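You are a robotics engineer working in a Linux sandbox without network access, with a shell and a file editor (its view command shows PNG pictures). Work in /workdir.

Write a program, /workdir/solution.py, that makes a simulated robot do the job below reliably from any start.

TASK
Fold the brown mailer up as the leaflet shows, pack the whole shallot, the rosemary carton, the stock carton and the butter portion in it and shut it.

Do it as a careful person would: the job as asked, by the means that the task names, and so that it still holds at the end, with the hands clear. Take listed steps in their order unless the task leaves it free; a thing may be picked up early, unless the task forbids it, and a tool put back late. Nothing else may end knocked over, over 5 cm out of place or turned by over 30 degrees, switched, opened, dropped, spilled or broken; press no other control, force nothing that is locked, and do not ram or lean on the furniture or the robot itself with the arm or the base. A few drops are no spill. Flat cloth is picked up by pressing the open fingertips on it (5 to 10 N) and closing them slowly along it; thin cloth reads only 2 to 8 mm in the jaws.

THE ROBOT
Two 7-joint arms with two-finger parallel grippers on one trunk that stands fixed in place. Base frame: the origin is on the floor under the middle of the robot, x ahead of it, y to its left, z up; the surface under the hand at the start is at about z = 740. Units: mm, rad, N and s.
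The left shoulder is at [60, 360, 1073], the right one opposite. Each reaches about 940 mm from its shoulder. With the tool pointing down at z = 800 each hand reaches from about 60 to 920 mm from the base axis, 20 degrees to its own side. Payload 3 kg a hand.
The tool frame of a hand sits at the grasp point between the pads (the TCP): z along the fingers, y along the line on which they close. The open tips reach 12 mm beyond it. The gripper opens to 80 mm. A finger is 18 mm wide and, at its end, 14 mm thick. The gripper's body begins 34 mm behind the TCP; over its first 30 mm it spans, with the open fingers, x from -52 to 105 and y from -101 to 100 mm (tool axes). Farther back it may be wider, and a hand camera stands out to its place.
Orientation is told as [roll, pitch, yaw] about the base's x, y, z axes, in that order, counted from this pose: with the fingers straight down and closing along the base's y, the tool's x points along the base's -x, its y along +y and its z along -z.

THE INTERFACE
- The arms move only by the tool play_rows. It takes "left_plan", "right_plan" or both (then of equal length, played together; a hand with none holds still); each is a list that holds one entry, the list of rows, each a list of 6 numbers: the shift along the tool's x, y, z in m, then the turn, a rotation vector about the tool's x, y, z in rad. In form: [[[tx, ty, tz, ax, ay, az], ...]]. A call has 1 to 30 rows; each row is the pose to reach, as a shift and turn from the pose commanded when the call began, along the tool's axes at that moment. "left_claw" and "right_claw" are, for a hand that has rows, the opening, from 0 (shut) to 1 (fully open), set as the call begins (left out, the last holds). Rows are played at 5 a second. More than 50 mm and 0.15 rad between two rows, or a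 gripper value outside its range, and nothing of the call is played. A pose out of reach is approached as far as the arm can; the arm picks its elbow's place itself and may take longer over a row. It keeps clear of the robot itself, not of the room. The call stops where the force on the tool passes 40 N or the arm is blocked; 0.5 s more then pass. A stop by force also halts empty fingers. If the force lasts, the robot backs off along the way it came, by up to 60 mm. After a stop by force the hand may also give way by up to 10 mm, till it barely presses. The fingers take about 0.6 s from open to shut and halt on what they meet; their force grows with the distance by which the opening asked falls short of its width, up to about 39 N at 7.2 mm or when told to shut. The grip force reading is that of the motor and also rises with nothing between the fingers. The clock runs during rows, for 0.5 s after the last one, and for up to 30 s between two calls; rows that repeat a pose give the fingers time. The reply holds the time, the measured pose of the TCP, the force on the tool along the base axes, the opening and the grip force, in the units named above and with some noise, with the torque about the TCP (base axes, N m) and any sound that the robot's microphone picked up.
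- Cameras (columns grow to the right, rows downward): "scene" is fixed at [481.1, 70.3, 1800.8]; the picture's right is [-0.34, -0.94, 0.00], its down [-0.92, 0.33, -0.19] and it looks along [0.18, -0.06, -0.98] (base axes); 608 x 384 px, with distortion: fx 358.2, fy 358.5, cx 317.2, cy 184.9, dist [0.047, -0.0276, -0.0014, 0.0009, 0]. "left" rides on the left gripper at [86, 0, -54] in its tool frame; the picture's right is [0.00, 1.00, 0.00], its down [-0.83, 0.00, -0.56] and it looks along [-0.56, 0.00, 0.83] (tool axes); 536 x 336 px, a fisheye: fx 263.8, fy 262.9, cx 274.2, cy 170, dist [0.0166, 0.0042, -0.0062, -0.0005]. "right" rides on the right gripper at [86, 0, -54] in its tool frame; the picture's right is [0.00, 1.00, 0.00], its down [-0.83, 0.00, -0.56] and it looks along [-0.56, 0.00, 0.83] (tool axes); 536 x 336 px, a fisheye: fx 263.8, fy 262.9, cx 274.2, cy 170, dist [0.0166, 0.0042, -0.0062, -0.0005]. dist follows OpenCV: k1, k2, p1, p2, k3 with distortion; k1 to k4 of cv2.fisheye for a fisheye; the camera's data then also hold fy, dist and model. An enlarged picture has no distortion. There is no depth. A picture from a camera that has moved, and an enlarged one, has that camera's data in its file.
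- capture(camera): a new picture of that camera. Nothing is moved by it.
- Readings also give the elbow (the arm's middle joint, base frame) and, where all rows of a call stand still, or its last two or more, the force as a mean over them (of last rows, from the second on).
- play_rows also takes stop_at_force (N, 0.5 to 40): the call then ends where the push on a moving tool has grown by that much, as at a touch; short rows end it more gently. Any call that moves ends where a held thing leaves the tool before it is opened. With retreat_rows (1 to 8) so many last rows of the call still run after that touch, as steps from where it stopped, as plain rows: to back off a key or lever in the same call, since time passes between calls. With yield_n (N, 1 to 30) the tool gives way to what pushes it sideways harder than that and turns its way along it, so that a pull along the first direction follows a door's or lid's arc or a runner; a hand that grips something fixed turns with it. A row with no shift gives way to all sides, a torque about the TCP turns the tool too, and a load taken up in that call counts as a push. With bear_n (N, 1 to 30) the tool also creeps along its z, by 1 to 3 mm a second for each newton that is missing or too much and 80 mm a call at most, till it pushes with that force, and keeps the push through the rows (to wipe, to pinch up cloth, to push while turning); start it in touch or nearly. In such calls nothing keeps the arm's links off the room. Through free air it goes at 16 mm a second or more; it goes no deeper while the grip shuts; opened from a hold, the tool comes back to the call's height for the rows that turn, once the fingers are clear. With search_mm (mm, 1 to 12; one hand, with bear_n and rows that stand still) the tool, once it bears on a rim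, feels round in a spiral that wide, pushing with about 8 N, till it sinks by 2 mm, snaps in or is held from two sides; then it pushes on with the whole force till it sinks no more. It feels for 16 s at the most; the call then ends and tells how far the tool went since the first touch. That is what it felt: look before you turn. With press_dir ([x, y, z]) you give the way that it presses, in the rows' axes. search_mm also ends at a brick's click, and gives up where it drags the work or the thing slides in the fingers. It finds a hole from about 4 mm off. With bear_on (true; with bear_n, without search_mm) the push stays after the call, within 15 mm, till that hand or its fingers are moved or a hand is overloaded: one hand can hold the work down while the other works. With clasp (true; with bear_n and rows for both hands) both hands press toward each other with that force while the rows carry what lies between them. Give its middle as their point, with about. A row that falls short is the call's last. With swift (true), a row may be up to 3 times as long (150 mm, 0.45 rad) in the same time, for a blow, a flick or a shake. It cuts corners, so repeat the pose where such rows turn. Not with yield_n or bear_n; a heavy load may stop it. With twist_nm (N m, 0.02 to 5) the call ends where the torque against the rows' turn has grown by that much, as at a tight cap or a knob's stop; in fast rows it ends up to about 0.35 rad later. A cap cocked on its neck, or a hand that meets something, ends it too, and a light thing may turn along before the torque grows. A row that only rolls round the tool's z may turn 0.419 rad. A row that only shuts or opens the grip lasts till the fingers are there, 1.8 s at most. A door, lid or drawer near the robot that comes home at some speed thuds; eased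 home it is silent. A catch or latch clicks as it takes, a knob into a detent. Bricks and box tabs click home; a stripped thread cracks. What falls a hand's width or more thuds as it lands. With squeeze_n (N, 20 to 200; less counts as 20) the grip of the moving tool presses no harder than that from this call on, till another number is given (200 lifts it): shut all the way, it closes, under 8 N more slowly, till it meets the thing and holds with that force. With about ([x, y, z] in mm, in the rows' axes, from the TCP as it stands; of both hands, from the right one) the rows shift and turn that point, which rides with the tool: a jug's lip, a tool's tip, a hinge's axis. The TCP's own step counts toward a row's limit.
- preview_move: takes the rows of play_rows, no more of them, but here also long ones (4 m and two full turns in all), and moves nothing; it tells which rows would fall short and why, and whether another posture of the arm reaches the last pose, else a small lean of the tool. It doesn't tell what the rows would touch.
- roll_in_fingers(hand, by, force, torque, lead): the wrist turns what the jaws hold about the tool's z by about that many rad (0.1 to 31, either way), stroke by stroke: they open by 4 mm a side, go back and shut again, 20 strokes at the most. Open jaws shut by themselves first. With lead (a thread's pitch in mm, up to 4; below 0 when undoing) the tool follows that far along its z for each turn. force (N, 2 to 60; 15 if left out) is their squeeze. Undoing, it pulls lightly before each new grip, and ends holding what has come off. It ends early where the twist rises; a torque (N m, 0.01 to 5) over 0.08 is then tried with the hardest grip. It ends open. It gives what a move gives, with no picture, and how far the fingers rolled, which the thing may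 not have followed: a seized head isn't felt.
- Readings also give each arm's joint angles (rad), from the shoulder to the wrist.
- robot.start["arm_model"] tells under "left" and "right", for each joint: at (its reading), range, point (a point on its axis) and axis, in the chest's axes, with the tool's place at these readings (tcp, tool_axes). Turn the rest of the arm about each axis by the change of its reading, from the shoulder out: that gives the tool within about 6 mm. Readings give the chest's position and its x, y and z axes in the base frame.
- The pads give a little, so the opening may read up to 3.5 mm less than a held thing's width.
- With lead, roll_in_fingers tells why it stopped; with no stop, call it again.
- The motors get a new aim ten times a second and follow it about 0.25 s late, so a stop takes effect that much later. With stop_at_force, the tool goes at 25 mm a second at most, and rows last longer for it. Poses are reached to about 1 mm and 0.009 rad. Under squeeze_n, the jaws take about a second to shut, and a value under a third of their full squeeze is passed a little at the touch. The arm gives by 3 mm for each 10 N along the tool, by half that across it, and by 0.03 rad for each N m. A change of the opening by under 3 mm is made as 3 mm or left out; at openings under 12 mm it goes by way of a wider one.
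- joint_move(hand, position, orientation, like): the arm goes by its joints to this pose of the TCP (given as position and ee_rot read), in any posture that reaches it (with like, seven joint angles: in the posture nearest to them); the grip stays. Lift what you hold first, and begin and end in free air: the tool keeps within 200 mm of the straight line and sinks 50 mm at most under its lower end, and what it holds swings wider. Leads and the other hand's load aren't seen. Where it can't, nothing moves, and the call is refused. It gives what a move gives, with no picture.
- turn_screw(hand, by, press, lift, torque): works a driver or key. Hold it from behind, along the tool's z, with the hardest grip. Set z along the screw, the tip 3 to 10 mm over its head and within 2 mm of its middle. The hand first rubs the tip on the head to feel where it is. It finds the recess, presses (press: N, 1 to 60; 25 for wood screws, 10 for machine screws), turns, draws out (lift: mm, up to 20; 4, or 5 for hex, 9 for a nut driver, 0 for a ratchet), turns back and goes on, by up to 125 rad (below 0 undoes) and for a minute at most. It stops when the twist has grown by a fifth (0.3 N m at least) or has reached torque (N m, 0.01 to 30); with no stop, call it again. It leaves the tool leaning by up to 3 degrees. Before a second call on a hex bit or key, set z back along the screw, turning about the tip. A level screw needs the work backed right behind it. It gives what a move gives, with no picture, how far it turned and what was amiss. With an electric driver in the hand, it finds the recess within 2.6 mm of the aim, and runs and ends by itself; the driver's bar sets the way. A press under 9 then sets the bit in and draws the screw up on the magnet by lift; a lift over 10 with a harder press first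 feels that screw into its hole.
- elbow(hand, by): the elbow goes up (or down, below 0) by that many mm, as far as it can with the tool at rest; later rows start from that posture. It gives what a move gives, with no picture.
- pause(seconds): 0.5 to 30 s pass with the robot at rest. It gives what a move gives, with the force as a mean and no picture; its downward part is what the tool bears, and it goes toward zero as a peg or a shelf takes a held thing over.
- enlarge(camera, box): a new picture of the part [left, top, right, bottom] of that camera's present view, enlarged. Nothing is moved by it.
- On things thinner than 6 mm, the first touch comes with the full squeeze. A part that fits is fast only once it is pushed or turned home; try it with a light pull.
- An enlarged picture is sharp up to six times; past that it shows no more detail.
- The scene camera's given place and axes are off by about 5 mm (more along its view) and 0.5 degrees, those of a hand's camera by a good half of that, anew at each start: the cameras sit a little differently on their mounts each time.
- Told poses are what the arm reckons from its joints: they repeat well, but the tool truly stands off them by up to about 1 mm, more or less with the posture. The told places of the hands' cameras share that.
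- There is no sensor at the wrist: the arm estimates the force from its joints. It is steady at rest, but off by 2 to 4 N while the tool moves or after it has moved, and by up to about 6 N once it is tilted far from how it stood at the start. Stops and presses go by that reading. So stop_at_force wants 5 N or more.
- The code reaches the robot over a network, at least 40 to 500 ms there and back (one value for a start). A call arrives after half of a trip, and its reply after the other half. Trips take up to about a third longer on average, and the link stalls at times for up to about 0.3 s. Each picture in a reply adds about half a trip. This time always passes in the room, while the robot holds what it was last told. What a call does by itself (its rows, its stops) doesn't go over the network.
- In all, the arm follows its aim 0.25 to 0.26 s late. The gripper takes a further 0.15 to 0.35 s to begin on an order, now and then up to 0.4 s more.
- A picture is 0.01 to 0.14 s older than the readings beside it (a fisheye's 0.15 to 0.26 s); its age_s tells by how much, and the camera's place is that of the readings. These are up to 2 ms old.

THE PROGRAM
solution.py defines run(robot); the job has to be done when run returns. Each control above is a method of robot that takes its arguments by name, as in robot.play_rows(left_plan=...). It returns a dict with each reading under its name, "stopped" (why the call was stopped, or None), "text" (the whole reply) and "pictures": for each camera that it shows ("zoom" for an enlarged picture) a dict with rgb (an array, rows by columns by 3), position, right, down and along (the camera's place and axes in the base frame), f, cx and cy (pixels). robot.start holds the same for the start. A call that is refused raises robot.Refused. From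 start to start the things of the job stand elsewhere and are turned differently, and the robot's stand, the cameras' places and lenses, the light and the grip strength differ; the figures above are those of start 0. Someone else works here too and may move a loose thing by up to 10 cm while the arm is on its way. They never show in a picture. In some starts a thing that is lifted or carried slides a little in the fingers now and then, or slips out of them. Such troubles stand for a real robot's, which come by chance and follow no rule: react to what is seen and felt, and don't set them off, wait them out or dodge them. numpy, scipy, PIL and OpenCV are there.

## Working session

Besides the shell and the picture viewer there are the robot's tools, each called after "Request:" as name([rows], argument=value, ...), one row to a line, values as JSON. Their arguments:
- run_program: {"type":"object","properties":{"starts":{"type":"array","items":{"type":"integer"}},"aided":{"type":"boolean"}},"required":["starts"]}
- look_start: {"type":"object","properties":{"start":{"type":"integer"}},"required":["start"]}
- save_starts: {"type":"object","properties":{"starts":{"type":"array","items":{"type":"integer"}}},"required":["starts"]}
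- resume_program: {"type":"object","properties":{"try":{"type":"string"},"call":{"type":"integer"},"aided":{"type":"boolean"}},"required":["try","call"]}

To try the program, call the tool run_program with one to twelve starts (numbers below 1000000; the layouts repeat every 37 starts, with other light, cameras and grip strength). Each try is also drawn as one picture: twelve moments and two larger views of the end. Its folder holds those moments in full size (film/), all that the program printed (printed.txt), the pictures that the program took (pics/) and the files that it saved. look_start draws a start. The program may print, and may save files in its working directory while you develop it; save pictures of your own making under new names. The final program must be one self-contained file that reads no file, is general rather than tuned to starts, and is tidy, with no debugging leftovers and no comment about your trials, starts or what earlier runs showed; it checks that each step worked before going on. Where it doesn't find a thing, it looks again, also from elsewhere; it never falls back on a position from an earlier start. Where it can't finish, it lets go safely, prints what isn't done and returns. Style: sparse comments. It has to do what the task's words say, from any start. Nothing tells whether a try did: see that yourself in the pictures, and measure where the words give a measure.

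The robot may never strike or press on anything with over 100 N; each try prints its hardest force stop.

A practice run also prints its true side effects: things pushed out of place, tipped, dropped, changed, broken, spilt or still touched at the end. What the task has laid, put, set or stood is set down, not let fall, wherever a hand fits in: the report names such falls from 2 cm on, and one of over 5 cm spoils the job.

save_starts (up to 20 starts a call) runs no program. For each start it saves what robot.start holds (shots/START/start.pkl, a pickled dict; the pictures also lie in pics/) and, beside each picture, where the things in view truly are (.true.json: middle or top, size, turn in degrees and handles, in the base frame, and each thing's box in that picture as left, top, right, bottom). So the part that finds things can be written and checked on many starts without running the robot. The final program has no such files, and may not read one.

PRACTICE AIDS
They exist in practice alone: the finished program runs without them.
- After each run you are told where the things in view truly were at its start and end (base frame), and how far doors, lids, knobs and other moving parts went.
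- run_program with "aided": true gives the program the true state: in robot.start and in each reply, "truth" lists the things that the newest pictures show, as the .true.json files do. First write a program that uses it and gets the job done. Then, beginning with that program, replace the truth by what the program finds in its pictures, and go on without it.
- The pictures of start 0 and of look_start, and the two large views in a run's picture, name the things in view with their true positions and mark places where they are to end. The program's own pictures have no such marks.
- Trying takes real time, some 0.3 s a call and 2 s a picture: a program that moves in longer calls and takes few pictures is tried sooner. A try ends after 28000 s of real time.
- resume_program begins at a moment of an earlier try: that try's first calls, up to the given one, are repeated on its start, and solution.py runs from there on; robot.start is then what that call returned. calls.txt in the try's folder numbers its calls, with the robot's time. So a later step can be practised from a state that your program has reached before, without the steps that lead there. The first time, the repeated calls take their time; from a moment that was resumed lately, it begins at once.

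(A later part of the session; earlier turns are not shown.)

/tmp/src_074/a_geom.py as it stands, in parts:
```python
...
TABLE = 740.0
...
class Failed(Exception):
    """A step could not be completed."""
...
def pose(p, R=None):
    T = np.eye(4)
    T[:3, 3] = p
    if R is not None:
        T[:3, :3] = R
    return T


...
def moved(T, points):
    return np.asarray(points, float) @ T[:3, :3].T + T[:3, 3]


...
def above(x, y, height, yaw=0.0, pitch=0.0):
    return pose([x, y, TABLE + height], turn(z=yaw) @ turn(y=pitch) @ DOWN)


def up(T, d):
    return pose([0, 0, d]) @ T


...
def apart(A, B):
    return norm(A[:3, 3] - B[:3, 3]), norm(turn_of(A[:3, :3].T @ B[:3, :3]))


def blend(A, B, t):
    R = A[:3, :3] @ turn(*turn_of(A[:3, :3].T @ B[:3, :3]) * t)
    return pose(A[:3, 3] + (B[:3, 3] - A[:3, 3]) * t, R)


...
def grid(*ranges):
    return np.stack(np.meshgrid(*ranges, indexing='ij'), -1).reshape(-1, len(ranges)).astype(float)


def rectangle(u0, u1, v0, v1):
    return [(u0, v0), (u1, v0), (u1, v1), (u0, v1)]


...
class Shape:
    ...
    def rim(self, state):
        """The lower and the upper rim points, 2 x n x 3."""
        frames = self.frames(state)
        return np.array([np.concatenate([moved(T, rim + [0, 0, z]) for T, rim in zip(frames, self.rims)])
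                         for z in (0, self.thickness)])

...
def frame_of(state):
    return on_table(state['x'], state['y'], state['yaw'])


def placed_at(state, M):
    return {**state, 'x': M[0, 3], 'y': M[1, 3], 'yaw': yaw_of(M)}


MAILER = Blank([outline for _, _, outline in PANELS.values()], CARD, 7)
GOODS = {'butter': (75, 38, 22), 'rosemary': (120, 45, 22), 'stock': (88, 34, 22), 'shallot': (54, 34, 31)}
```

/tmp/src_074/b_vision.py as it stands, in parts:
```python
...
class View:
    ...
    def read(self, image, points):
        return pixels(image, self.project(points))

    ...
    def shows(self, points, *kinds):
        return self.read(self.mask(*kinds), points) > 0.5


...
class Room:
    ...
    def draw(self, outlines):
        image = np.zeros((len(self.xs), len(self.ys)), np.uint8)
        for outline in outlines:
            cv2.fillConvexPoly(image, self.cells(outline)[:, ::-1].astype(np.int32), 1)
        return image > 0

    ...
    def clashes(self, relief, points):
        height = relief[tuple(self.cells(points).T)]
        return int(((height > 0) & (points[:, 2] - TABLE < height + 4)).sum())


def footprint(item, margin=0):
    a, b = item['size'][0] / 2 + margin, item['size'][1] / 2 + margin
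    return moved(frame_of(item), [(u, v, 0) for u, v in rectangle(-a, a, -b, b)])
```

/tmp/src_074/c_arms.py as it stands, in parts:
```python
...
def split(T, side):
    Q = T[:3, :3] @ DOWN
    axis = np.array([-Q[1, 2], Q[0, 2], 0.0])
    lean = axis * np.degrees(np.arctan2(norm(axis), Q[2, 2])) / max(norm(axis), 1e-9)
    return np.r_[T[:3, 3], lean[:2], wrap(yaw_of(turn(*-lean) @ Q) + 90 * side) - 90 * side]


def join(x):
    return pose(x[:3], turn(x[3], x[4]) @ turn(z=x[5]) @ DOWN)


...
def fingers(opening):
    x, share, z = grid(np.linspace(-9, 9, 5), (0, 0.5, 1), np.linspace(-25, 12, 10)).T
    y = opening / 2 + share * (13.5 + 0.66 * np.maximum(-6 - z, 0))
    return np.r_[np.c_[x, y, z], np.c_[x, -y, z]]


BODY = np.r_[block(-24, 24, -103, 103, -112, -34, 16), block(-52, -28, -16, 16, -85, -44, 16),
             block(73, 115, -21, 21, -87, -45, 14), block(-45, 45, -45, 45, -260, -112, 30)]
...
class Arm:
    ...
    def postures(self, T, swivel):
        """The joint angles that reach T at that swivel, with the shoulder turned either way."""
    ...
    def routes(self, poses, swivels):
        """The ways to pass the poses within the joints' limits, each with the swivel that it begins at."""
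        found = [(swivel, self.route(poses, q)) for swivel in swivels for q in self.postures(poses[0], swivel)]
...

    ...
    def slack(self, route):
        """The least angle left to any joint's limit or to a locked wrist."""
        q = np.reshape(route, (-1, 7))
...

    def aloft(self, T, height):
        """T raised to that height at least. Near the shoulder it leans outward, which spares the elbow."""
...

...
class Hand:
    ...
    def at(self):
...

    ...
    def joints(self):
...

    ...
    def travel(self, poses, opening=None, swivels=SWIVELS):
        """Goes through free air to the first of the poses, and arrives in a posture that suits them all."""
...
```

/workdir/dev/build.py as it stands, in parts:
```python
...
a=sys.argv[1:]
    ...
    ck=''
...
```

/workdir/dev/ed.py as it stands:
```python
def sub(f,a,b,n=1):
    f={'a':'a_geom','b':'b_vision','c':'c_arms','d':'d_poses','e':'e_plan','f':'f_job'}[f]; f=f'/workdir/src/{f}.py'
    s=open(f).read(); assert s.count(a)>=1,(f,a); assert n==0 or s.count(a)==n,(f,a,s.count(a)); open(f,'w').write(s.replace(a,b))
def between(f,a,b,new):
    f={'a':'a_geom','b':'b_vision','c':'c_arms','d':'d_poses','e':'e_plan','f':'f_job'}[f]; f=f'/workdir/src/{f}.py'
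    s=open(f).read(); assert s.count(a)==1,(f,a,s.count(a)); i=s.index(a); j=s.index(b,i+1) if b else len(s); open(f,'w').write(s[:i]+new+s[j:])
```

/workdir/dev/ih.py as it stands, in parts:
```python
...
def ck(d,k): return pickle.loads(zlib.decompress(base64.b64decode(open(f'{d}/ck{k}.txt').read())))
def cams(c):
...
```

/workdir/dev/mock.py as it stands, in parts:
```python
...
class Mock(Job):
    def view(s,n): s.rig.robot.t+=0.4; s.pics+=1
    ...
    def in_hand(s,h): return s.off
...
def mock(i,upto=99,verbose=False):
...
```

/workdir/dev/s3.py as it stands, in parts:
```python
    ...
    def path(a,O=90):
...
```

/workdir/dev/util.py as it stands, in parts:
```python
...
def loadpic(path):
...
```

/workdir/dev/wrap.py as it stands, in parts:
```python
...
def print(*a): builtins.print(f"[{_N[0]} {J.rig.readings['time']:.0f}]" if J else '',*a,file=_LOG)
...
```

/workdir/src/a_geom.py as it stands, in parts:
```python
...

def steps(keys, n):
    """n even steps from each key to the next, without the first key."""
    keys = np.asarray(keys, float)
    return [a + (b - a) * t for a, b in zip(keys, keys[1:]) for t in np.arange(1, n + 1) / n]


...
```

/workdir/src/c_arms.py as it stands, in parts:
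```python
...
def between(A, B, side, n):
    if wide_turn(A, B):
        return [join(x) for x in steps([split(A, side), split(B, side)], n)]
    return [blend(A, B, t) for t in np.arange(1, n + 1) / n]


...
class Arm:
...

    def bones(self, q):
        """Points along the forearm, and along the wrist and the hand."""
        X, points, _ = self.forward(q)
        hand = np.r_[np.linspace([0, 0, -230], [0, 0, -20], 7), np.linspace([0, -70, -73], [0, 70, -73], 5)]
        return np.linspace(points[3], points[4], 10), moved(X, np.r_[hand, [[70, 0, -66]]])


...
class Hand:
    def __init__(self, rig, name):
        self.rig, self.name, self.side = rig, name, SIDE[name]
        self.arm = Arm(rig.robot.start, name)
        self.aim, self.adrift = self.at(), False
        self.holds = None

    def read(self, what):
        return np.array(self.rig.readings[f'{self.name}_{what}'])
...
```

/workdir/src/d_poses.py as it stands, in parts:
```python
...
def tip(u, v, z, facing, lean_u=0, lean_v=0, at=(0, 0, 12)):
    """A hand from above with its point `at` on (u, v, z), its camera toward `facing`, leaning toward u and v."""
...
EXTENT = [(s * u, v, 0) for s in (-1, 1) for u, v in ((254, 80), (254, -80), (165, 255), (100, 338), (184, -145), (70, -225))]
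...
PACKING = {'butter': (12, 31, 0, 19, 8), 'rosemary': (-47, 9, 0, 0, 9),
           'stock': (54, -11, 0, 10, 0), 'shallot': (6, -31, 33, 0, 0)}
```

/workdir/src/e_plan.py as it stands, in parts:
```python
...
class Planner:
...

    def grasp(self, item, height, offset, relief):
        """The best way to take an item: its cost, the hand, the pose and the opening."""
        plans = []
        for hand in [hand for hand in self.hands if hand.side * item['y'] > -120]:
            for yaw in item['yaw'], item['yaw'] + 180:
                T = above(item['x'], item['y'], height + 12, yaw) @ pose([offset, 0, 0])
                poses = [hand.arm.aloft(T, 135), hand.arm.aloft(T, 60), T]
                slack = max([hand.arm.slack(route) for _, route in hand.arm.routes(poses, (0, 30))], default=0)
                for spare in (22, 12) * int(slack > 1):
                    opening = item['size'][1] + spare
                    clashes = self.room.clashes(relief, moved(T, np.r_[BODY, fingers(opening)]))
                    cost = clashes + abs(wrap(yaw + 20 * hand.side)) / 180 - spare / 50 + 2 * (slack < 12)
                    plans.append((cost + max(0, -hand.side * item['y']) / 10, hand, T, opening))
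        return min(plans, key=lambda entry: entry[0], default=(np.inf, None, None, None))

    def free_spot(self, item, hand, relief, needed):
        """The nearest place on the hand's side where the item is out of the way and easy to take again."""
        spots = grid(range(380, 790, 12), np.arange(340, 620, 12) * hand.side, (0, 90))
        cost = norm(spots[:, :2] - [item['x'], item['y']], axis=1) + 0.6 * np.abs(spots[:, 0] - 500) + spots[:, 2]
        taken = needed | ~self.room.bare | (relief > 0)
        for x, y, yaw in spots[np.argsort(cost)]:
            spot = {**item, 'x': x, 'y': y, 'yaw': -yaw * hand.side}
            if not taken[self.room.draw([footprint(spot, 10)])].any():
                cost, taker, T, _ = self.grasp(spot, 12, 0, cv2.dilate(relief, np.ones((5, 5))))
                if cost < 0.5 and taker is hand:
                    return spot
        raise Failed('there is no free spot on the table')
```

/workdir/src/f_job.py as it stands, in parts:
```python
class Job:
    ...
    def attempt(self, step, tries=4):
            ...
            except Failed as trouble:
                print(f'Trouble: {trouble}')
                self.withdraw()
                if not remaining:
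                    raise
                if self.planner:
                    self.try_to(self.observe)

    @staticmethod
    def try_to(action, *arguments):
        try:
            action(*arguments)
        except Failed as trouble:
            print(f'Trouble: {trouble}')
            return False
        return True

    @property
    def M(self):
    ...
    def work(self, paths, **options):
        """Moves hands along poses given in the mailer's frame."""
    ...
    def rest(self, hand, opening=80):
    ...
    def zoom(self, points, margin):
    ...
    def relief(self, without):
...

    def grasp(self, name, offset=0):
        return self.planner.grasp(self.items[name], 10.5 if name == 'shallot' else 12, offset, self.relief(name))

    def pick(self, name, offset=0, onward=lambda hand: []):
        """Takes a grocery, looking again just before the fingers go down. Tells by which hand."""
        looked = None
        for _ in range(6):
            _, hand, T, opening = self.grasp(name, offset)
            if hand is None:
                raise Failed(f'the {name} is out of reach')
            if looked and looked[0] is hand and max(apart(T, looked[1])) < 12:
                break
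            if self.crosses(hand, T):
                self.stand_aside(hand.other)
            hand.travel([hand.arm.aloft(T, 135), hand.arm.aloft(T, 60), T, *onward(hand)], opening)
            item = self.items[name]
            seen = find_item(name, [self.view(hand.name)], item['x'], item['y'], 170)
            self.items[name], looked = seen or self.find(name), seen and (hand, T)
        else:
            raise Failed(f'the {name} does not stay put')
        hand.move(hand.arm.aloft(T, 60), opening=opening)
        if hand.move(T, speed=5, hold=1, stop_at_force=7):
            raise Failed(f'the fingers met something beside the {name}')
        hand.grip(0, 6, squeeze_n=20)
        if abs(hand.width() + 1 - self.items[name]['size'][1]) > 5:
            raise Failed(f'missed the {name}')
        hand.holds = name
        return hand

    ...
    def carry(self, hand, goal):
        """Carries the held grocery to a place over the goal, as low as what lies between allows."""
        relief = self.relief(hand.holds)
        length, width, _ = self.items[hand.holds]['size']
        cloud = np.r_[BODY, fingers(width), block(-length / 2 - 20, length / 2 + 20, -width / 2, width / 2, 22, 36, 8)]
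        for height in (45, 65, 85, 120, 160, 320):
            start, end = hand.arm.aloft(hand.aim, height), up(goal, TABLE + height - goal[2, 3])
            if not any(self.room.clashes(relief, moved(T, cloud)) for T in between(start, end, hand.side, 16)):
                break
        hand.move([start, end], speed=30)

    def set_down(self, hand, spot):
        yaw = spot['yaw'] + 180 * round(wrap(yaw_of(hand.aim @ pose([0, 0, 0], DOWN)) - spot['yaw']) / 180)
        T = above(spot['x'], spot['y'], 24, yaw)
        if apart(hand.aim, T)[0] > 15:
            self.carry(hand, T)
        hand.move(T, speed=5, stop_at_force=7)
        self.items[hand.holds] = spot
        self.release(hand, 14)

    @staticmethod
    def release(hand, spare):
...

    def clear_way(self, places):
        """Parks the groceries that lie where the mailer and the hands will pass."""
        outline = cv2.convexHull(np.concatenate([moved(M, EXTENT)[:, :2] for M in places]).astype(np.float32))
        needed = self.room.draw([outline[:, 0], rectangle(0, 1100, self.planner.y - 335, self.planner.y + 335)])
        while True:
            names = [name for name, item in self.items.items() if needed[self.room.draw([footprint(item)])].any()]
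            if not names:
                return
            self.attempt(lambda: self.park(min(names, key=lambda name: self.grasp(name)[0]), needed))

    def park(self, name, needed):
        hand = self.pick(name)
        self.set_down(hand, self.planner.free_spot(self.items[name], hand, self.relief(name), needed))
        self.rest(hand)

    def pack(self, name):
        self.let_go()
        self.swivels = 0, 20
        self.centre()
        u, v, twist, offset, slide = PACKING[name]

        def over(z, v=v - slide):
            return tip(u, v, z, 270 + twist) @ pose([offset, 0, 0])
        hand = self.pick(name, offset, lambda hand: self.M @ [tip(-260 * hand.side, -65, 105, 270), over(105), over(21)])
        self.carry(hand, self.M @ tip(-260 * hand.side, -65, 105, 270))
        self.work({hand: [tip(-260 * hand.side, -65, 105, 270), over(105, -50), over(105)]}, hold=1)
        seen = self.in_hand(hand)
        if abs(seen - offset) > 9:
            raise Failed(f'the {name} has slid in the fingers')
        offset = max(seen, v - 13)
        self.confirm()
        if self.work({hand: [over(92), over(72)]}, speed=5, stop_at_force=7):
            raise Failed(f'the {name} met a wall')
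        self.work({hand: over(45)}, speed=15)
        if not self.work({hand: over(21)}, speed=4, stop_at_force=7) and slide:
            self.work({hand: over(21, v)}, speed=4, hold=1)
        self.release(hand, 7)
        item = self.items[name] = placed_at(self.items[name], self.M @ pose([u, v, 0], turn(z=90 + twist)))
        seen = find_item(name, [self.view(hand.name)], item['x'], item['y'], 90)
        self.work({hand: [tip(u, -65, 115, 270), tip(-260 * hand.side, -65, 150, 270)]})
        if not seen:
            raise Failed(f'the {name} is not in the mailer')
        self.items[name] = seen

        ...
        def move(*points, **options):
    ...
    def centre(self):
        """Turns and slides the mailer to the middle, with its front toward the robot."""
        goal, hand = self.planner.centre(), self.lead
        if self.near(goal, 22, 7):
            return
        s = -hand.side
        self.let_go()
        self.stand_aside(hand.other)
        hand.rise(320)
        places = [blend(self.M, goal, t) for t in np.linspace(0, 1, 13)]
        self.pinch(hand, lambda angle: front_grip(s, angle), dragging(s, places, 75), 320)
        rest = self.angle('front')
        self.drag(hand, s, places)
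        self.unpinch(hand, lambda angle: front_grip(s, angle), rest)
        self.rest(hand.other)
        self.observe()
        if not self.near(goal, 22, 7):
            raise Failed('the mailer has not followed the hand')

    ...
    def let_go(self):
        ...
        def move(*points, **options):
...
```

```bash
cd /workdir && python3 - <<'E'
import sys; sys.path.insert(0,'dev')
from ed import *
sub('e',"hand.arm.routes(poses, (0, 30))","hand.arm.routes(poses, (0, 60))")
between('f',"    def set_down(self, hand, spot):","    @staticmethod\n    def release",'''    def set_down(self, hand, spot):
        T = min([frame_of({**spot, 'yaw': spot['yaw'] + half}) @ hand.grasp for half in (0, 180)],
                key=lambda T: apart(T, hand.aim)[1])
        if apart(hand.aim, T)[0] > 15:
            self.carry(hand, T)
        hand.move(T, speed=5, stop_at_force=7)
        self.items[hand.holds] = spot
        self.release(hand, 14)

''')
sub('f',"        hand.holds = name\n        return hand","        hand.holds, hand.grasp = name, inv(frame_of(self.items[name])) @ T\n        return hand")
sub('c',"        self.holds = None\n\n    def read","        self.holds = self.grasp = None\n\n    def read")
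sub('f','''        self.work({hand: [tip(-260 * hand.side, -65, 105, 270), over(105, -50), over(105)]}, hold=1)
        seen = self.in_hand(hand)
        if abs(seen - offset) > 9:
            raise Failed(f'the {name} has slid in the fingers')
        offset = max(seen, v - 13)
''','''        self.work({hand: tip(-260 * hand.side, -65, 105, 270)}, hold=1)
        seen = self.in_hand(hand)
        if abs(seen - offset) > 9:
            raise Failed(f'the {name} has slid in the fingers')
        offset = max(seen, v - 13)
        self.work({hand: [over(105, -50), over(105)]}, hold=1)
''')
E
cat > dev/h_pack.py <<'E'
def hook(job):
    global find_item
    f0=find_item
    def fi(name,views,x=550,y=0,radius=700):
        r=f0(name,views,x,y,radius)
        if radius==90:
            job.zoom(MAILER.rim(job.box),0)
            if not r: return job.items[name]
        return r
    find_item=fi
    p0=Job.pack
    def pack(self,name):
        p0(self,name)
        if name=='shallot':
            for h in self.hands: self.rest(h)
            self.zoom(MAILER.rim(self.box),0); self.view('left'); self.view('right')
    Job.pack=pack
E
(python3 dev/mock.py [1,4,7,14] 99 > /tmp/m1.txt 2>&1 &  python3 dev/mock.py [10,12,31,32] 99 > /tmp/m2.txt 2>&1; wait; grep -h -E "^start|FAILED|park|pack" /tmp/m1.txt /tmp/m2.txt | cut -c1-250); python3 dev/build.py 15 078_start14 9 dev/h_pack.py
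```

```text
start 1
   park stock [458, -288, 17] [608, -364, 0]
   park butter [640, -271, 4] [716, -376, 0]
   park shallot [331, 360, -51] [380, 400, 0]
start 4
   park rosemary [579, 259, 64] [500, 376, 0]
   park shallot [297, 252, 99] [380, 376, -90]
start 7
   park butter [455, -345, -26] [476, -376, 0]
   park stock [329, -306, 145] [584, -364, 0]
   raise the front wall t=150 n=53 sw=9 pics=12 {'slack': (9, 'rq4@pick:197<park:244'), 'hand': (9, '@raise_front:314')}
   FAILED pack the rosemary a pose is out of reach
start 14
   park stock [542, -242, 177] [500, -364, 0]
   park rosemary [400, 329, 86] [440, 376, 0]
   park butter [343, -152, 111] [392, -376, 0]
start 10
   park butter [544, -191, -155] [500, -376, 0]
   park shallot [384, 301, -53] [428, 364, 0]
   park stock [314, -338, -80] [380, -364, 0]
start 12
   park butter [563, -352, 178] [524, -400, 0]
   park stock [433, -339, -97] [416, -376, 0]
   park rosemary [585, 293, -128] [524, 376, 0]
   park shallot [336, 290, -1] [512, 472, 0]
   raise the front wall t=214 n=78 sw=16 pics=14 {'clash': (-7, 'l@set_down:223<park:245'), 'hand': (9, '@raise_front:314')}
start 31
   park butter [460, -317, 158] [488, -376, 0]
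   park rosemary [529, 357, -64] [512, 376, 0]
   park shallot [332, 275, 87] [404, 364, 0]
start 32
   park rosemary [472, 194, -62] [548, 376, 0]
/workdir/runs/078_start14 n 433 time 861.4
432 861.5 s capture
433 861.6 s capture
434 862.9 s play_rows
```

Request:
resume_program(try="078_start14", call=433, aided=true)

```text
start 14: the program ran to its end; ended at 1037 s after 133 calls; force stops 0; side effects: none; picture: runs/079_start14/film.png
truly, at the start (base frame, mm): brown mailer middle [524.0, 27.0, 742.0], turned -34.0 degrees; whole shallot middle [514.0, 466.0, 755.0], turned 119.0 degrees; brown mailer inside top [526.0, 30.0, 743.0], turned -34.0 degrees; rosemary carton middle [400.0, 329.0, 751.0], turned 86.0 degrees; stock carton middle [542.0, -242.0, 751.0], turned 177.0 degrees; butter portion middle [343.0, -152.0, 751.0], turned 111.0 degrees; brown mailer right front ear middle [580.0, -132.0, 742.0], turned to -0.0 degrees (shut 90.0, open 0.0); brown mailer front wall middle [467.0, -56.0, 742.0], turned to -0.0 degrees (shut 90.0, open 0.0); brown mailer right outer wall middle [639.0, -53.0, 742.0], turned to 0.0 degrees (shut 90.0, open 0.0); brown mailer right wall top middle [668.0, -72.0, 742.0], turned to -0.0 degrees (shut 90.0, open 0.0); brown mailer right inner wall middle [696.0, -92.0, 742.0], turned to -0.0 degrees (shut 90.0, open 0.0); brown mailer left lid wing middle [538.0, 261.0, 742.0], turned to 0.0 degrees (shut 90.0, open 0.0); brown mailer left back ear middle [468.0, 185.0, 742.0], turned to -0.0 degrees (shut 90.0, open 0.0); brown mailer right back ear middle [692.0, 31.0, 742.0], turned to -0.0 degrees (shut 90.0, open 0.0); brown mailer left inner wall middle [351.0, 145.0, 742.0], turned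 to -0.0 degrees (shut 90.0, open 0.0); brown mailer left wall top middle [380.0, 126.0, 742.0], turned to -0.0 degrees (shut 90.0, open 0.0)
truly, at the end (base frame, mm): brown mailer middle [490.0, -1.0, 741.0], turned -92.0 degrees; whole shallot middle [514.0, 466.0, 755.0], turned 119.0 degrees; brown mailer inside top [494.0, -1.0, 743.0], turned -92.0 degrees; rosemary carton middle [491.0, 48.0, 754.0], turned -2.0 degrees; stock carton middle [476.0, -54.0, 754.0], turned 179.0 degrees; butter portion middle [519.0, -15.0, 754.0], turned 179.0 degrees; brown mailer right lid wing middle [557.0, -124.0, 874.0], turned to 0.2 degrees (shut 90.0, open 0.0); brown mailer left lid wing middle [564.0, 118.0, 874.0], turned to 0.2 degrees (shut 90.0, open 0.0); brown mailer right wall top middle [487.0, -106.0, 805.0], turned to 81.6 degrees (shut 90.0, open 0.0); brown mailer left wall top middle [493.0, 104.0, 805.0], turned to 82.0 degrees (shut 90.0, open 0.0); rosemary seedling middle [455.0, -520.0, 791.0], turned -90.0 degrees; purple basil seedling middle [550.0, -520.0, 791.0], turned -90.0 degrees; brown mailer right outer wall middle [487.0, -109.0, 773.0], turned to 89.6 degrees (shut 90.0, open 0.0); golden thyme seedling middle [360.0, -520.0, 791.0], turned -90.0 degrees; brown mailer left outer wall middle [493.0, 108.0, 773.0], turned to 89.6 degrees (shut 90.0, open 0.0); brown mailer right inner wall middle [487.0, -102.0, 774.0], turned to 97.7 degrees (shut 90.0, open 0.0)
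truly, parts that move: brown mailer right front ear turns from 90 (shut) to 0 (open) degrees: -0 at the start, -0 to 113.5 on the way, 89.6 at the end; brown mailer front wall turns from 90 (shut) to 0 (open) degrees: -0 at the start, -0 to 90.2 on the way, 90.1 at the end; brown mailer right outer wall turns from 90 (shut) to 0 (open) degrees: 0 at the start, 0 to 94.1 on the way, 89.6 at the end; brown mailer right wall top turns from 90 (shut) to 0 (open) degrees: -0 at the start, -0 to 98.2 on the way, 81.6 at the end; brown mailer right inner wall turns from 90 (shut) to 0 (open) degrees: -0 at the start, -0 to 112.6 on the way, 97.7 at the end; brown mailer left lid wing turns from 90 (shut) to 0 (open) degrees: 0 at the start, 0 to 0.2 on the way, 0.2 at the end; brown mailer left back ear turns from 90 (shut) to 0 (open) degrees: -0 at the start, -0 to 90 on the way, 89.6 at the end; brown mailer right back ear turns from 90 (shut) to 0 (open) degrees: -0 at the start, -0 to 103.1 on the way, 89.6 at the end
```

```bash
cd /workdir; cat runs/079_start14/log.txt | cut -c1-200; ls runs/079_start14/pics | grep png | tr '\n' ' '; cat dev/pics.py
```

```text
[434 862] == 9 pack the butter
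[443 874]   item butter (609 -376 0) w38 sc1.00 err(1.0 0.4 0)
[449 884]   inhand butter 19.8 18.0
[452 887]   obs confirm:1233<pack:1340 sh1.00 n377 sp0.3 (491 -3 -91) err(0.7 1.0 0.1) front=90/90 back=89/89 Lfe=90 Lbe=90 Lo=90 Lt=81/82 Li=99 Rfe=90/90 Rbe=90 Ro=90/90 Rt=81/82 Ri=99/98
[459 896]   item butter (522 -16 179) w38 sc0.84 err(3.3 -0.5 0)
[461 899]    ok cpu1 real619 (491 -3 -91) err(0.8 1.0 0.1) front=90/90 back=89 Lfe=90 Lbe=90 Lo=90 Lt=81 Li=99 Rfe=90/90 Rbe=90 Ro=90/90 Rt=81/82 Ri=99/98
[461 899] == 10 pack the rosemary
[467 907]   item rosemary (439 379 0) w45 sc1.00 err(-0.5 2.4 0)
[473 917] Trouble: the rosemary is not seen in the hand
[491 943]   obs 1850 sh1.00 n507 sp0.4 (489 -3 -91) err(0.3 -1.3 0.0) front=90 back=89 Lfe=90 Lbe=90 Lo=90/90 Lt=81/82 Li=99 Rfe=90 Rbe=90 Ro=90/90 Rt=81/82 Ri=99/98
[494 948]   item rosemary (440 382 -0) w45 sc1.00 err(-0.4 1.8 -0)
[500 958]   inhand rosemary 0.6 0.3
[503 960]   obs confirm:1233<pack:1340 sh1.00 n312 sp0.3 (490 0 -91) err(-2.4 0.2 -0.1) front=90/90 back=89/89 Lfe=90/90 Lbe=90 Lo=90/90 Lt=81/82 Li=99/97 Rfe=90 Rbe=90 Ro=90 Rt=81/82 Ri=99
[509 969]   item rosemary (494 50 178) w45 sc1.00 err(2.6 2.5 -0)
[511 971]    ok cpu2 real735 (490 0 -91) err(-1.2 0.3 0.2) front=90/90 back=89 Lfe=90/90 Lbe=90 Lo=90/90 Lt=81/82 Li=99/97 Rfe=90 Rbe=90 Ro=90 Rt=81/82 Ri=99
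[511 971] == 11 pack the stock
[516 980]   item stock (500 -364 0) w34 sc1.00 err(0.4 0.1 0)
[522 989]   inhand stock 10.9 9.6
[525 991]   obs confirm:1233<pack:1340 sh1.00 n268 sp0.4 (490 -0 -91) err(-0.8 0.0 0.2) front=90/90 back=89/89 Lfe=90 Lbe=90 Lo=90 Lt=81/82 Li=99 Rfe=90 Rbe=90/90 Ro=90/90 Rt=81/82 Ri=99/98
[531 999]   item stock (486 -53 2) w34 sc0.92 err(10.2 0.8 3)
[533 1002]    ok cpu1 real782 (490 -0 -91) err(-0.8 0.0 0.2) front=90/90 back=89 Lfe=90 Lbe=90 Lo=90/90 Lt=81/82 Li=99/97 Rfe=90 Rbe=90/90 Ro=90/90 Rt=81/82 Ri=99/98
[533 1002] == 12 pack the shallot
[537 1007]   item shallot (515 465 115) w34 sc1.00 err(1.0 -0.5 -4)
[537 1007] Trouble: a pose is out of reach
[550 1025]   obs 1850 sh1.00 n490 sp0.4 (489 -1 -91) err(0.5 -1.2 0.1) front=90 back=89 Lfe=90 Lbe=90 Lo=90/90 Lt=81/82 Li=99 Rfe=90 Rbe=90 Ro=90/90 Rt=81/82 Ri=99/98
[550 1025] Trouble: a pose is out of reach
[556 1029]   obs 1850 sh1.00 n488 sp0.4 (489 -1 -91) err(0.4 -1.1 0.1) front=90 back=89 Lfe=90 Lbe=90 Lo=90/90 Lt=81/82 Li=99 Rfe=90 Rbe=90 Ro=90/90 Rt=81/82 Ri=99/98
[556 1029] Trouble: a pose is out of reach
[562 1033]   obs 1850 sh1.00 n489 sp0.4 (489 -1 -91) err(0.3 -1.2 0.1) front=90 back=89 Lfe=90 Lbe=90 Lo=90/90 Lt=81/82 Li=99 Rfe=90 Rbe=90 Ro=90/90 Rt=81/82 Ri=99/98
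[562 1033] Trouble: a pose is out of reach
[566 1037] Trouble: a pose is out of reach
[566 1037] NOT DONE pack the shallot
486_right.png 487_scene.png 496_right.png 502_right.png 504_left.png 505_right.png 512_right.png 513_zoom.png 521_left.png 527_left.png 544_left.png 545_right.png 548_left.png 555_left.png 557_left.png 558_right.png 564_left.png 565_zoom.png 571_right.png 577_right.png 579_left.png 580_right.png 586_right.png 587_zoom.png 593_left.png 605_left.png 606_right.png 611_left.png 612_right.png 617_left.png 618_right.png import sys; sys.path.insert(0,'/workdir/dev')
from util import *; from montage import *
import os
d=sorted(glob.glob('/workdir/runs/*'))[-1]
a=sys.argv[1:]
if a and a[0].startswith('r'): d=glob.glob('/workdir/runs/'+a.pop(0)[1:]+'*')[0]
L=[p for p in sorted(glob.glob(d+'/pics/*.png')) if not os.path.basename(p).startswith('000')]
cols=int(a[0]) if a else 3; sc=float(a[1]) if len(a)>1 else 1.0
if len(a)>2: L=eval('L'+a[2]) if ':' in a[2] else [L[i] for i in eval(a[2])]
ims=[]
for p in L:
    c=loadpic(p); im=c['rgb']
    if c['down'][2]>0.1: im=im[::-1,::-1]
    ims.append(np.clip(im*min(2.0,230/np.percentile(im,98)),0,255).astype(np.uint8))
montage(ims,cols,'/workdir/view/a.png',sc,[os.path.basename(p) for p in L]); print(len(L))
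```

```bash
cd /workdir && python3 dev/pics.py 3 0.8 "[3,6,7,9,13,16,17,20,22]"
```

```text
9
```

View /workdir/view/a.png

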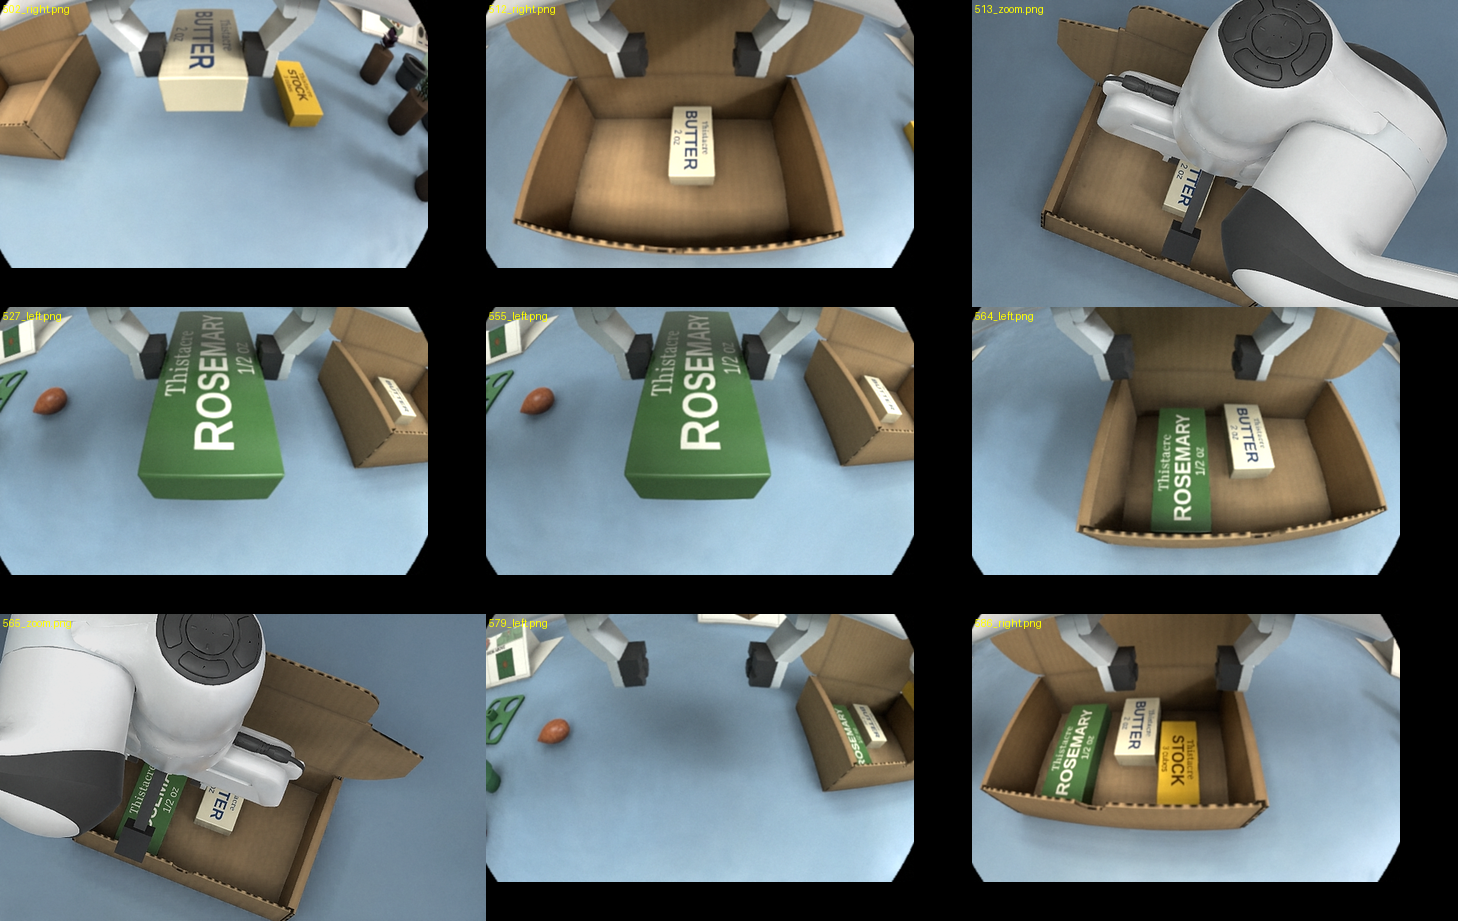

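```bash
cd /workdir && python3 - <<'E'
import sys; sys.path.insert(0,'dev')
from ed import *
between('f',"    def in_hand(self, hand):","    # The front and back walls",'''    def in_hand(self, hand):
        """How far off its middle the grocery is held, by where its near end is seen."""
        name = hand.holds
        line = grid(range(-10, 85), (-4, 0, 4), [11 if name == 'shallot' else 24])
        shown = self.view(hand.name).shows(moved(hand.at(), line), name)
        if shown.sum() < 9:
            raise Failed(f'the {name} is not seen in the hand')
        return np.percentile(line[shown, 0], 99) - GOODS[name][0] / 2

''')
E
cat > /tmp/t.py <<'E'
import sys; sys.path.insert(0,'/workdir/dev')
from ih import *
d='/workdir/runs/079_start14'; C=cams(ck(d,10))
for p,name in (('502_right','butter'),('527_left','rosemary'),('555_left','rosemary'),('577_right','stock')):
    v=View(C[p.split('_')[1]],loadpic(f'{d}/pics/{p}.png'))
    cam=pose([86,0,-54],np.c_[[0,1,0],[-0.83,0,-0.56],[-0.56,0,0.83]]); T=v.told@inv(cam)
    line = grid(range(-10, 85), (-4, 0, 4), [24])
    s=v.shows(moved(T,line),name)
    print(p,s.sum(),np.percentile(line[s,0],99)-GOODS[name][0]/2,''.join(map(str,s.reshape(-1,3).sum(1))))
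E
python3 /tmp/t.py
```

```text
502_right 87 -19.5 33333333333333333333333333333000000000000000000000000000000000000000000000000000000000000000000
527_left 139 0.0 10222222111233200012333333210002332100112222200003333333333333333333333000000000000000000000000
555_left 139 0.0 10222222111233200012333333210002332100112222200003333333333333333333333000000000000000000000000
577_right 132 -11.0 33333333333333333333333333333333333333333333000000000000000000000000000000000000000000000000000
```

```bash
cd /workdir && python3 - <<'E'
import sys; sys.path.insert(0,'dev')
from ed import *
sub('f',"return np.percentile(line[shown, 0], 99) - GOODS[name][0] / 2","return GOODS[name][0] / 2 - np.percentile(line[shown, 0], 99)")
sub('e','''    def grasp(self, item, height, offset, relief):
        """The best way to take an item: its cost, the hand, the pose and the opening."""''','''    def grasp(self, item, height, relief, offset=0, onward=None):
        """The best way to take an item and go on to the onward poses: its cost, the hand, the pose and the opening."""''')
sub('e',"poses = [hand.arm.aloft(T, 135), hand.arm.aloft(T, 60), T]","poses = hand.arm.descent(T) + (onward(hand) if onward else [])")
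sub('e',"self.grasp(spot, 12, 0, cv2.dilate(relief, np.ones((5, 5))))","self.grasp(spot, 12, cv2.dilate(relief, np.ones((5, 5))))")
sub('c','''    def bones(self, q):''','''    def descent(self, T):
        return [self.aloft(T, 135), self.aloft(T, 60), T]

    def bones(self, q):''')
sub('f','''    def grasp(self, name, offset=0):
        return self.planner.grasp(self.items[name], 10.5 if name == 'shallot' else 12, offset, self.relief(name))

    def pick(self, name, offset=0, onward=lambda hand: []):''','''    def grasp(self, name, *aims):
        return self.planner.grasp(self.items[name], 10.5 if name == 'shallot' else 12, self.relief(name), *aims)

    def pick(self, name, offset=0, onward=None):''')
sub('f',"_, hand, T, opening = self.grasp(name, offset)","_, hand, T, opening = self.grasp(name, offset, onward)")
sub('f',"hand.travel([hand.arm.aloft(T, 135), hand.arm.aloft(T, 60), T, *onward(hand)], opening)","hand.travel(hand.arm.descent(T) + (onward(hand) if onward else []), opening)")
sub('f','''        T = min([frame_of({**spot, 'yaw': spot['yaw'] + half}) @ hand.grasp for half in (0, 180)],
                key=lambda T: apart(T, hand.aim)[1])
''','''        def ease(T):
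            route = hand.arm.route([hand.aim, hand.arm.aloft(hand.aim, 85), up(T, 60), T], hand.joints())
            return min(hand.arm.slack(route), 5) - apart(T, hand.aim)[1] / 90
        T = max([frame_of({**spot, 'yaw': spot['yaw'] + half}) @ hand.grasp for half in (0, 180)], key=ease)
''')
between('f',"    def clear_way(self, places):","        seen = self.in_hand(hand)",'''    def clear_way(self, places):
        """Parks the groceries that lie where the mailer and the hands will pass."""
        needed = self.needed(places)
        while True:
            names = [name for name, item in self.items.items() if needed[self.room.draw([footprint(item)])].any()]
            if not names:
                return
            self.attempt(lambda: self.park(min(names, key=lambda name: self.grasp(name)[0]), needed))

    def needed(self, places):
        outline = cv2.convexHull(np.concatenate([moved(M, EXTENT)[:, :2] for M in places]).astype(np.float32))
        return self.room.draw([outline[:, 0], rectangle(0, 1100, self.planner.y - 335, self.planner.y + 335)])

    def park(self, name, needed):
        hand = self.pick(name)
        self.set_down(hand, self.planner.free_spot(self.items[name], hand, self.relief(name), needed))
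        self.rest(hand)

    def pack(self, name):
        self.let_go()
        self.swivels = 0, 20
        self.centre()
        u, v, twist, offset, slide = PACKING[name]

        def beside(hand):
            return tip(-260 * hand.side, -65, 105, 270)

        def over(z, v=v - slide):
            return tip(u, v, z, 270 + twist) @ pose([offset, 0, 0])

        def onward(hand):
            return [self.M @ T for T in (beside(hand), over(105), over(21))]
        if self.grasp(name, offset, onward)[0] > self.grasp(name)[0] + 1:
            self.park(name, self.needed([self.M]))
        hand = self.pick(name, offset, onward)
        self.carry(hand, self.M @ beside(hand))
        self.work({hand: beside(hand)}, hold=1)
''')
sub('f',"[tip(u, -65, 115, 270), tip(-260 * hand.side, -65, 150, 270)]","[tip(u, -65, 115, 270), up(beside(hand), 45)]")
E
(python3 dev/mock.py [7,14] 99 > /tmp/m1.txt 2>&1 &  python3 dev/mock.py [10,12] 99 > /tmp/m2.txt 2>&1; wait; grep -h -E "^start|FAILED|park|pack|Error" /tmp/m1.txt /tmp/m2.txt | cut -c1-250); python3 dev/build.py 15 079_start14 12 dev/h_pack.py
```

```text
start 7
   park butter [455, -345, -26] [476, -376, 0]
   park stock [329, -306, 145] [584, -364, 0]
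   raise the front wall t=150 n=53 sw=9 pics=12 {'slack': (9, 'rq4@pick:197<park:249'), 'hand': (9, '@raise_front:328')}
   park rosemary [453, 410, -78] [476, 388, 0]
   pack the rosemary t=846 n=309 sw=44 pics=65 {'slack': (-56, 'lq7@release:233<set_down:227')}
   park shallot [355, 424, -44] [380, 388, 0]
   pack the shallot t=925 n=346 sw=46 pics=74 {'slack': (5, 'lq7@release:232<pack:283')}
start 14
   park stock [542, -242, 177] [500, -364, 0]
   park rosemary [400, 329, 86] [440, 376, 0]
   park butter [343, -152, 111] [392, -376, 0]
start 10
   park butter [544, -191, -155] [500, -376, 0]
   park shallot [384, 301, -53] [428, 364, 0]
   park stock [314, -338, -80] [380, -364, 0]
start 12
   park butter [563, -352, 178] [524, -400, 0]
   park stock [433, -339, -97] [416, -376, 0]
   park rosemary [585, 293, -128] [524, 376, 0]
   park shallot [336, 290, -1] [512, 472, 0]
   raise the front wall t=214 n=78 sw=16 pics=14 {'clash': (-7, 'l@set_down:225<park:250'), 'hand': (9, '@raise_front:328')}
/workdir/runs/079_start14 n 533 time 1001.5
532 999.5 s enlarge
533 1001.5 s play_rows
534 1004.0 s joint_move
```

```bash
cd /workdir && cat > /tmp/t.py <<'E'
import sys; sys.argv=['x']; __name__='x'
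exec(open('/workdir/dev/mock.py').read())
j=mock(7,0)
j.box=placed_at(j.box,j.planner.centre()); j.box.update(front=90,back=89)
print(np.round(j.rig.left.arm.range))
for name in ('rosemary','shallot'):
    item=j.items[name]; hand=j.rig.left; u,v,twist,offset,slide=PACKING[name]
    on=[j.M@T for T in (tip(-260,-65,105,270),tip(u,v-slide,105,270+twist),tip(u,v-slide,21,270+twist))]
    for yaw in item['yaw'],item['yaw']+180:
        T=above(item['x'],item['y'],24,yaw); print(name,round(yaw),[j.room.clashes(j.relief(name),moved(T,np.r_[BODY,fingers(item['size'][1]+s)])) for s in (22,12)])
        for sw in (0,30,60):
            for q in hand.arm.postures(hand.arm.aloft(T,135),sw):
                r=hand.arm.route(hand.arm.descent(T)+on,q); print('   ',sw,[round(hand.arm.slack(x)) for x in r],np.round(r[2]),np.round(r[-1]))
E
python3 /tmp/t.py
```

```text
start 7
[[-164.  164.]
 [ -99.   99.]
 [-164.  164.]
 [  21.  174.]
 [-164.  164.]
 [ -33.  179.]
 [-209.  119.]]
rosemary -78 [11, 11]
    0 [17, 18, 20, 13, 42, 44] [ -7.  19.  -0. 154.   0.   6. -85.] [ 39.  29.  -2. 130.   3.  21.  34.]
    30 [21, 24, 22, 14, 44, 42] [-70.  34.  49. 147. -72.  26. -34.] [ -6.  38.  38. 127. -48.  31.  69.]
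    30 [21, 24, 22, 14, 0, -10] [ 110.  -34. -131.  147.  -72.   26.  -34.] [ 174.  -38. -142.  127.  -48.   31.   69.]
    60 [24, 26, 28, 20, 39, 35] [-92.  62.  68. 146. -91.  55. -29.] [-31.  64.  65. 123. -79.  57.  83.]
    60 [24, 26, 28, 20, 22, 15] [  88.  -62. -112.  146.  -91.   55.  -29.] [ 149.  -64. -115.  123.  -79.   57.   83.]
rosemary 102 [0, 0]
    0 [17, 18, 20, -263, -259, -250] [ -7.  19.  -0. 154.   0.   6.  95.] [ 71.  35. -31. 128.  39.  27. 369.]
shallot -44 [0, 0]
    0 [9, 6, 4, 13, 41, 40] [-12.  14.  -0. 170.  -0.  -4. -56.] [ 39.  30.   4. 128.  -5.  22.  79.]
    30 [12, 9, 5, 13, 35, 23] [-65.  21.  34. 161. -81.  11.   3.] [-94. -40. 141. 125.  49.  32.  43.]
    30 [12, 9, 5, 13, 46, 42] [ 115.  -21. -146.  161.  -81.   11.    3.] [ 86.  40. -39. 125.  49.  32.  43.]
    60 [15, 13, 13, 20, -1, -3] [-110.   58.   68.  161.  -99.   53.    4.] [-24.  66.  66. 121. -80.  58. 122.]
    60 [15, 13, 13, 20, -1, -3] [  70.  -58. -112.  161.  -99.   53.    4.] [ 156.  -66. -114.  121.  -80.   58.  122.]
shallot 136 [0, 0]
    30 [2, 5, 5, 13, 20, 12] [ -65.   21.   34.  161.  -81.   11. -177.] [  3.  38.  36. 125. -45.  31. 107.]
    30 [2, 5, 5, 13, -10, -19] [ 115.  -21. -146.  161.  -81.   11. -177.] [ 183.  -38. -144.  125.  -45.   31.  107.]
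    60 [15, 13, 13, 20, -1, -3] [-110.   58.   68.  161.  -99.   53. -176.] [-25.  68.  67. 121. -81.  59. 122.]
    60 [15, 13, 13, 20, -1, -3] [  70.  -58. -112.  161.  -99.   53. -176.] [ 155.  -68. -113.  121.  -81.   59.  122.]
```

```bash
cd /workdir && python3 - <<'E'
import sys; sys.path.insert(0,'dev')
from ed import *
sub('a','''def steps(keys, n):''','''def direct(A, B, n=5):
    return [blend(A, B, t) for t in np.linspace(0, 1, n + 1)]


def steps(keys, n):''')
sub('c','''    def descent(self, T):
        return [self.aloft(T, 135), self.aloft(T, 60), T]
''','''    def errand(self, T, onward):
        """The way down to a grasp, and from there through the onward poses."""
        poses = [self.aloft(T, 135), self.aloft(T, 60), T]
        return poses + direct(self.aloft(T, 85), onward[0]) + onward[1:] if onward else poses
''')
sub('e',"hand.arm.descent(T) + (onward(hand) if onward else [])","hand.arm.errand(T, onward and onward(hand))")
sub('f',"hand.arm.descent(T) + (onward(hand) if onward else [])","hand.arm.errand(T, onward and onward(hand))")
sub('f','''            start, end = hand.arm.aloft(hand.aim, height), up(goal, TABLE + height - goal[2, 3])
            if not any(self.room.clashes(relief, moved(T, cloud)) for T in between(start, end, hand.side, 16)):
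                break
        hand.move([start, end], speed=30)''','''            ends = hand.arm.aloft(hand.aim, height), up(goal, TABLE + height - goal[2, 3])
            if not any(self.room.clashes(relief, moved(T, cloud)) for T in direct(*ends, 16)):
                break
        hand.move(direct(*ends), speed=35)''')
sub('f',"route = hand.arm.route([hand.aim, hand.arm.aloft(hand.aim, 85), up(T, 60), T], hand.joints())","route = hand.arm.route(direct(hand.arm.aloft(hand.aim, 85), up(T, 60)) + [T], hand.joints())")
sub('f',"places = [blend(self.M, goal, t) for t in np.linspace(0, 1, 13)]","places = direct(self.M, goal, 12)")
sub('c',"    return [blend(A, B, t) for t in np.arange(1, n + 1) / n]","    return direct(A, B, n)[1:]")
E
(python3 dev/mock.py [7,14] 99 > /tmp/m1.txt 2>&1 &  python3 dev/mock.py [10,12] 99 > /tmp/m2.txt 2>&1; wait; grep -h -E "^start|FAILED|park|pack|Error" /tmp/m1.txt /tmp/m2.txt | cut -c1-250); python3 dev/build.py 15 079_start14 12 dev/h_pack.py
```

```text
start 7
   park butter [455, -345, -26] [476, -376, 0]
   park stock [329, -306, 145] [584, -364, 0]
   raise the front wall t=151 n=53 sw=9 pics=12 {'slack': (9, 'rq4@pick:197<park:249'), 'hand': (9, '@raise_front:328')}
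   park shallot [355, 424, -44] [380, 388, 0]
   pack the shallot t=902 n=336 sw=45 pics=73 {'slack': (5, 'lq7@release:232<pack:283')}
start 14
   park stock [542, -242, 177] [500, -364, 0]
   park rosemary [400, 329, 86] [440, 376, 0]
   park butter [343, -152, 111] [392, -376, 0]
   pack the butter t=844 n=305 sw=53 pics=61 {'slack': (9, 'rq1@pack:282')}
start 10
   park butter [544, -191, -155] [500, -376, 0]
   park shallot [384, 301, -53] [428, 364, 0]
   park stock [314, -338, -80] [380, -364, 0]
start 12
   park butter [563, -352, 178] [524, -400, 0]
   park stock [433, -339, -97] [416, -376, 0]
   park rosemary [585, 293, -128] [524, 376, 0]
   park shallot [336, 290, -1] [512, 472, 0]
   raise the front wall t=216 n=78 sw=16 pics=14 {'clash': (-7, 'l@set_down:225<park:250'), 'hand': (9, '@raise_front:328')}
/workdir/runs/079_start14 n 533 time 1001.5
532 999.5 s enlarge
533 1001.5 s play_rows
534 1004.0 s joint_move
```

Request:
resume_program(try="079_start14", call=533, aided=true)

```text
start 14: the program ran to its end; ended at 1175 s after 102 calls; force stops 0; side effects: none; picture: runs/080_start14/film.png
truly, at the start (base frame, mm): brown mailer middle [524.0, 27.0, 742.0], turned -34.0 degrees; whole shallot middle [514.0, 466.0, 755.0], turned 119.0 degrees; brown mailer inside top [526.0, 30.0, 743.0], turned -34.0 degrees; rosemary carton middle [400.0, 329.0, 751.0], turned 86.0 degrees; stock carton middle [542.0, -242.0, 751.0], turned 177.0 degrees; butter portion middle [343.0, -152.0, 751.0], turned 111.0 degrees; brown mailer right front ear middle [580.0, -132.0, 742.0], turned to -0.0 degrees (shut 90.0, open 0.0); brown mailer front wall middle [467.0, -56.0, 742.0], turned to -0.0 degrees (shut 90.0, open 0.0);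 brown mailer right outer wall middle [639.0, -53.0, 742.0], turned to 0.0 degrees (shut 90.0, open 0.0); brown mailer right wall top middle [668.0, -72.0, 742.0], turned to -0.0 degrees (shut 90.0, open 0.0); brown mailer right inner wall middle [696.0, -92.0, 742.0], turned to -0.0 degrees (shut 90.0, open 0.0); brown mailer left lid wing middle [538.0, 261.0, 742.0], turned to 0.0 degrees (shut 90.0, open 0.0); brown mailer left back ear middle [468.0, 185.0, 742.0], turned to -0.0 degrees (shut 90.0, open 0.0); brown mailer right back ear middle [692.0, 31.0, 742.0], turned to -0.0 degrees (shut 90.0, open 0.0); brown mailer left inner wall middle [351.0, 145.0, 742.0], turned to -0.0 degrees (shut 90.0, open 0.0); brown mailer left wall top middle [380.0, 126.0, 742.0], turned to -0.0 degrees (shut 90.0, open 0.0)
truly, at the end (base frame, mm): brown mailer middle [494.0, -4.0, 741.0], turned -92.0 degrees; whole shallot middle [460.0, -6.0, 758.0], turned 34.0 degrees; brown mailer inside top [498.0, -4.0, 743.0], turned -92.0 degrees; rosemary carton middle [492.0, 47.0, 754.0], turned -4.0 degrees; stock carton middle [479.0, -60.0, 754.0], turned 180.0 degrees; butter portion middle [521.0, -19.0, 754.0], turned -179.0 degrees; brown mailer right wall top middle [490.0, -109.0, 805.0], turned to 85.3 degrees (shut 90.0, open 0.0); rosemary seedling middle [455.0, -520.0, 791.0], turned -90.0 degrees; brown mailer left wall top middle [497.0, 102.0, 805.0], turned to 82.1 degrees (shut 90.0, open 0.0); purple basil seedling middle [550.0, -520.0, 791.0], turned -90.0 degrees; brown mailer right outer wall middle [490.0, -112.0, 773.0], turned to 89.6 degrees (shut 90.0, open 0.0); golden thyme seedling middle [360.0, -520.0, 791.0], turned -90.0 degrees; brown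 mailer right lid wing middle [489.0, -99.0, 780.0], turned to 93.7 degrees (shut 90.0, open 0.0); brown mailer right inner wall middle [490.0, -105.0, 774.0], turned to 94.0 degrees (shut 90.0, open 0.0); brown mailer left outer wall middle [497.0, 105.0, 773.0], turned to 89.6 degrees (shut 90.0, open 0.0); brown mailer left lid wing middle [496.0, 92.0, 780.0], turned to 93.2 degrees (shut 90.0, open 0.0)
truly, parts that move: brown mailer right front ear turns from 90 (shut) to 0 (open) degrees: -0 at the start, -0 to 89.6 on the way, 89.6 at the end; brown mailer front wall turns from 90 (shut) to 0 (open) degrees: -0 at the start, -0 to 90.1 on the way, 89.1 at the end; brown mailer right outer wall turns from 90 (shut) to 0 (open) degrees: 0 at the start, 0 to 90.4 on the way, 89.6 at the end; brown mailer right wall top turns from 90 (shut) to 0 (open) degrees: -0 at the start, -0 to 85.3 on the way, 85.3 at the end; brown mailer right inner wall turns from 90 (shut) to 0 (open) degrees: -0 at the start, -0 to 97.7 on the way, 94 at the end; brown mailer left lid wing turns from 90 (shut) to 0 (open) degrees: 0 at the start, 0 to 157.7 on the way, 93.2 at the end; brown mailer left back ear turns from 90 (shut) to 0 (open) degrees: -0 at the start, -0 to 89.6 on the way, 89.6 at the end; brown mailer right back ear turns from 90 (shut) to 0 (open) degrees: -0 at the start, -0 to 89.6 on the way, 89.6 at the end
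```

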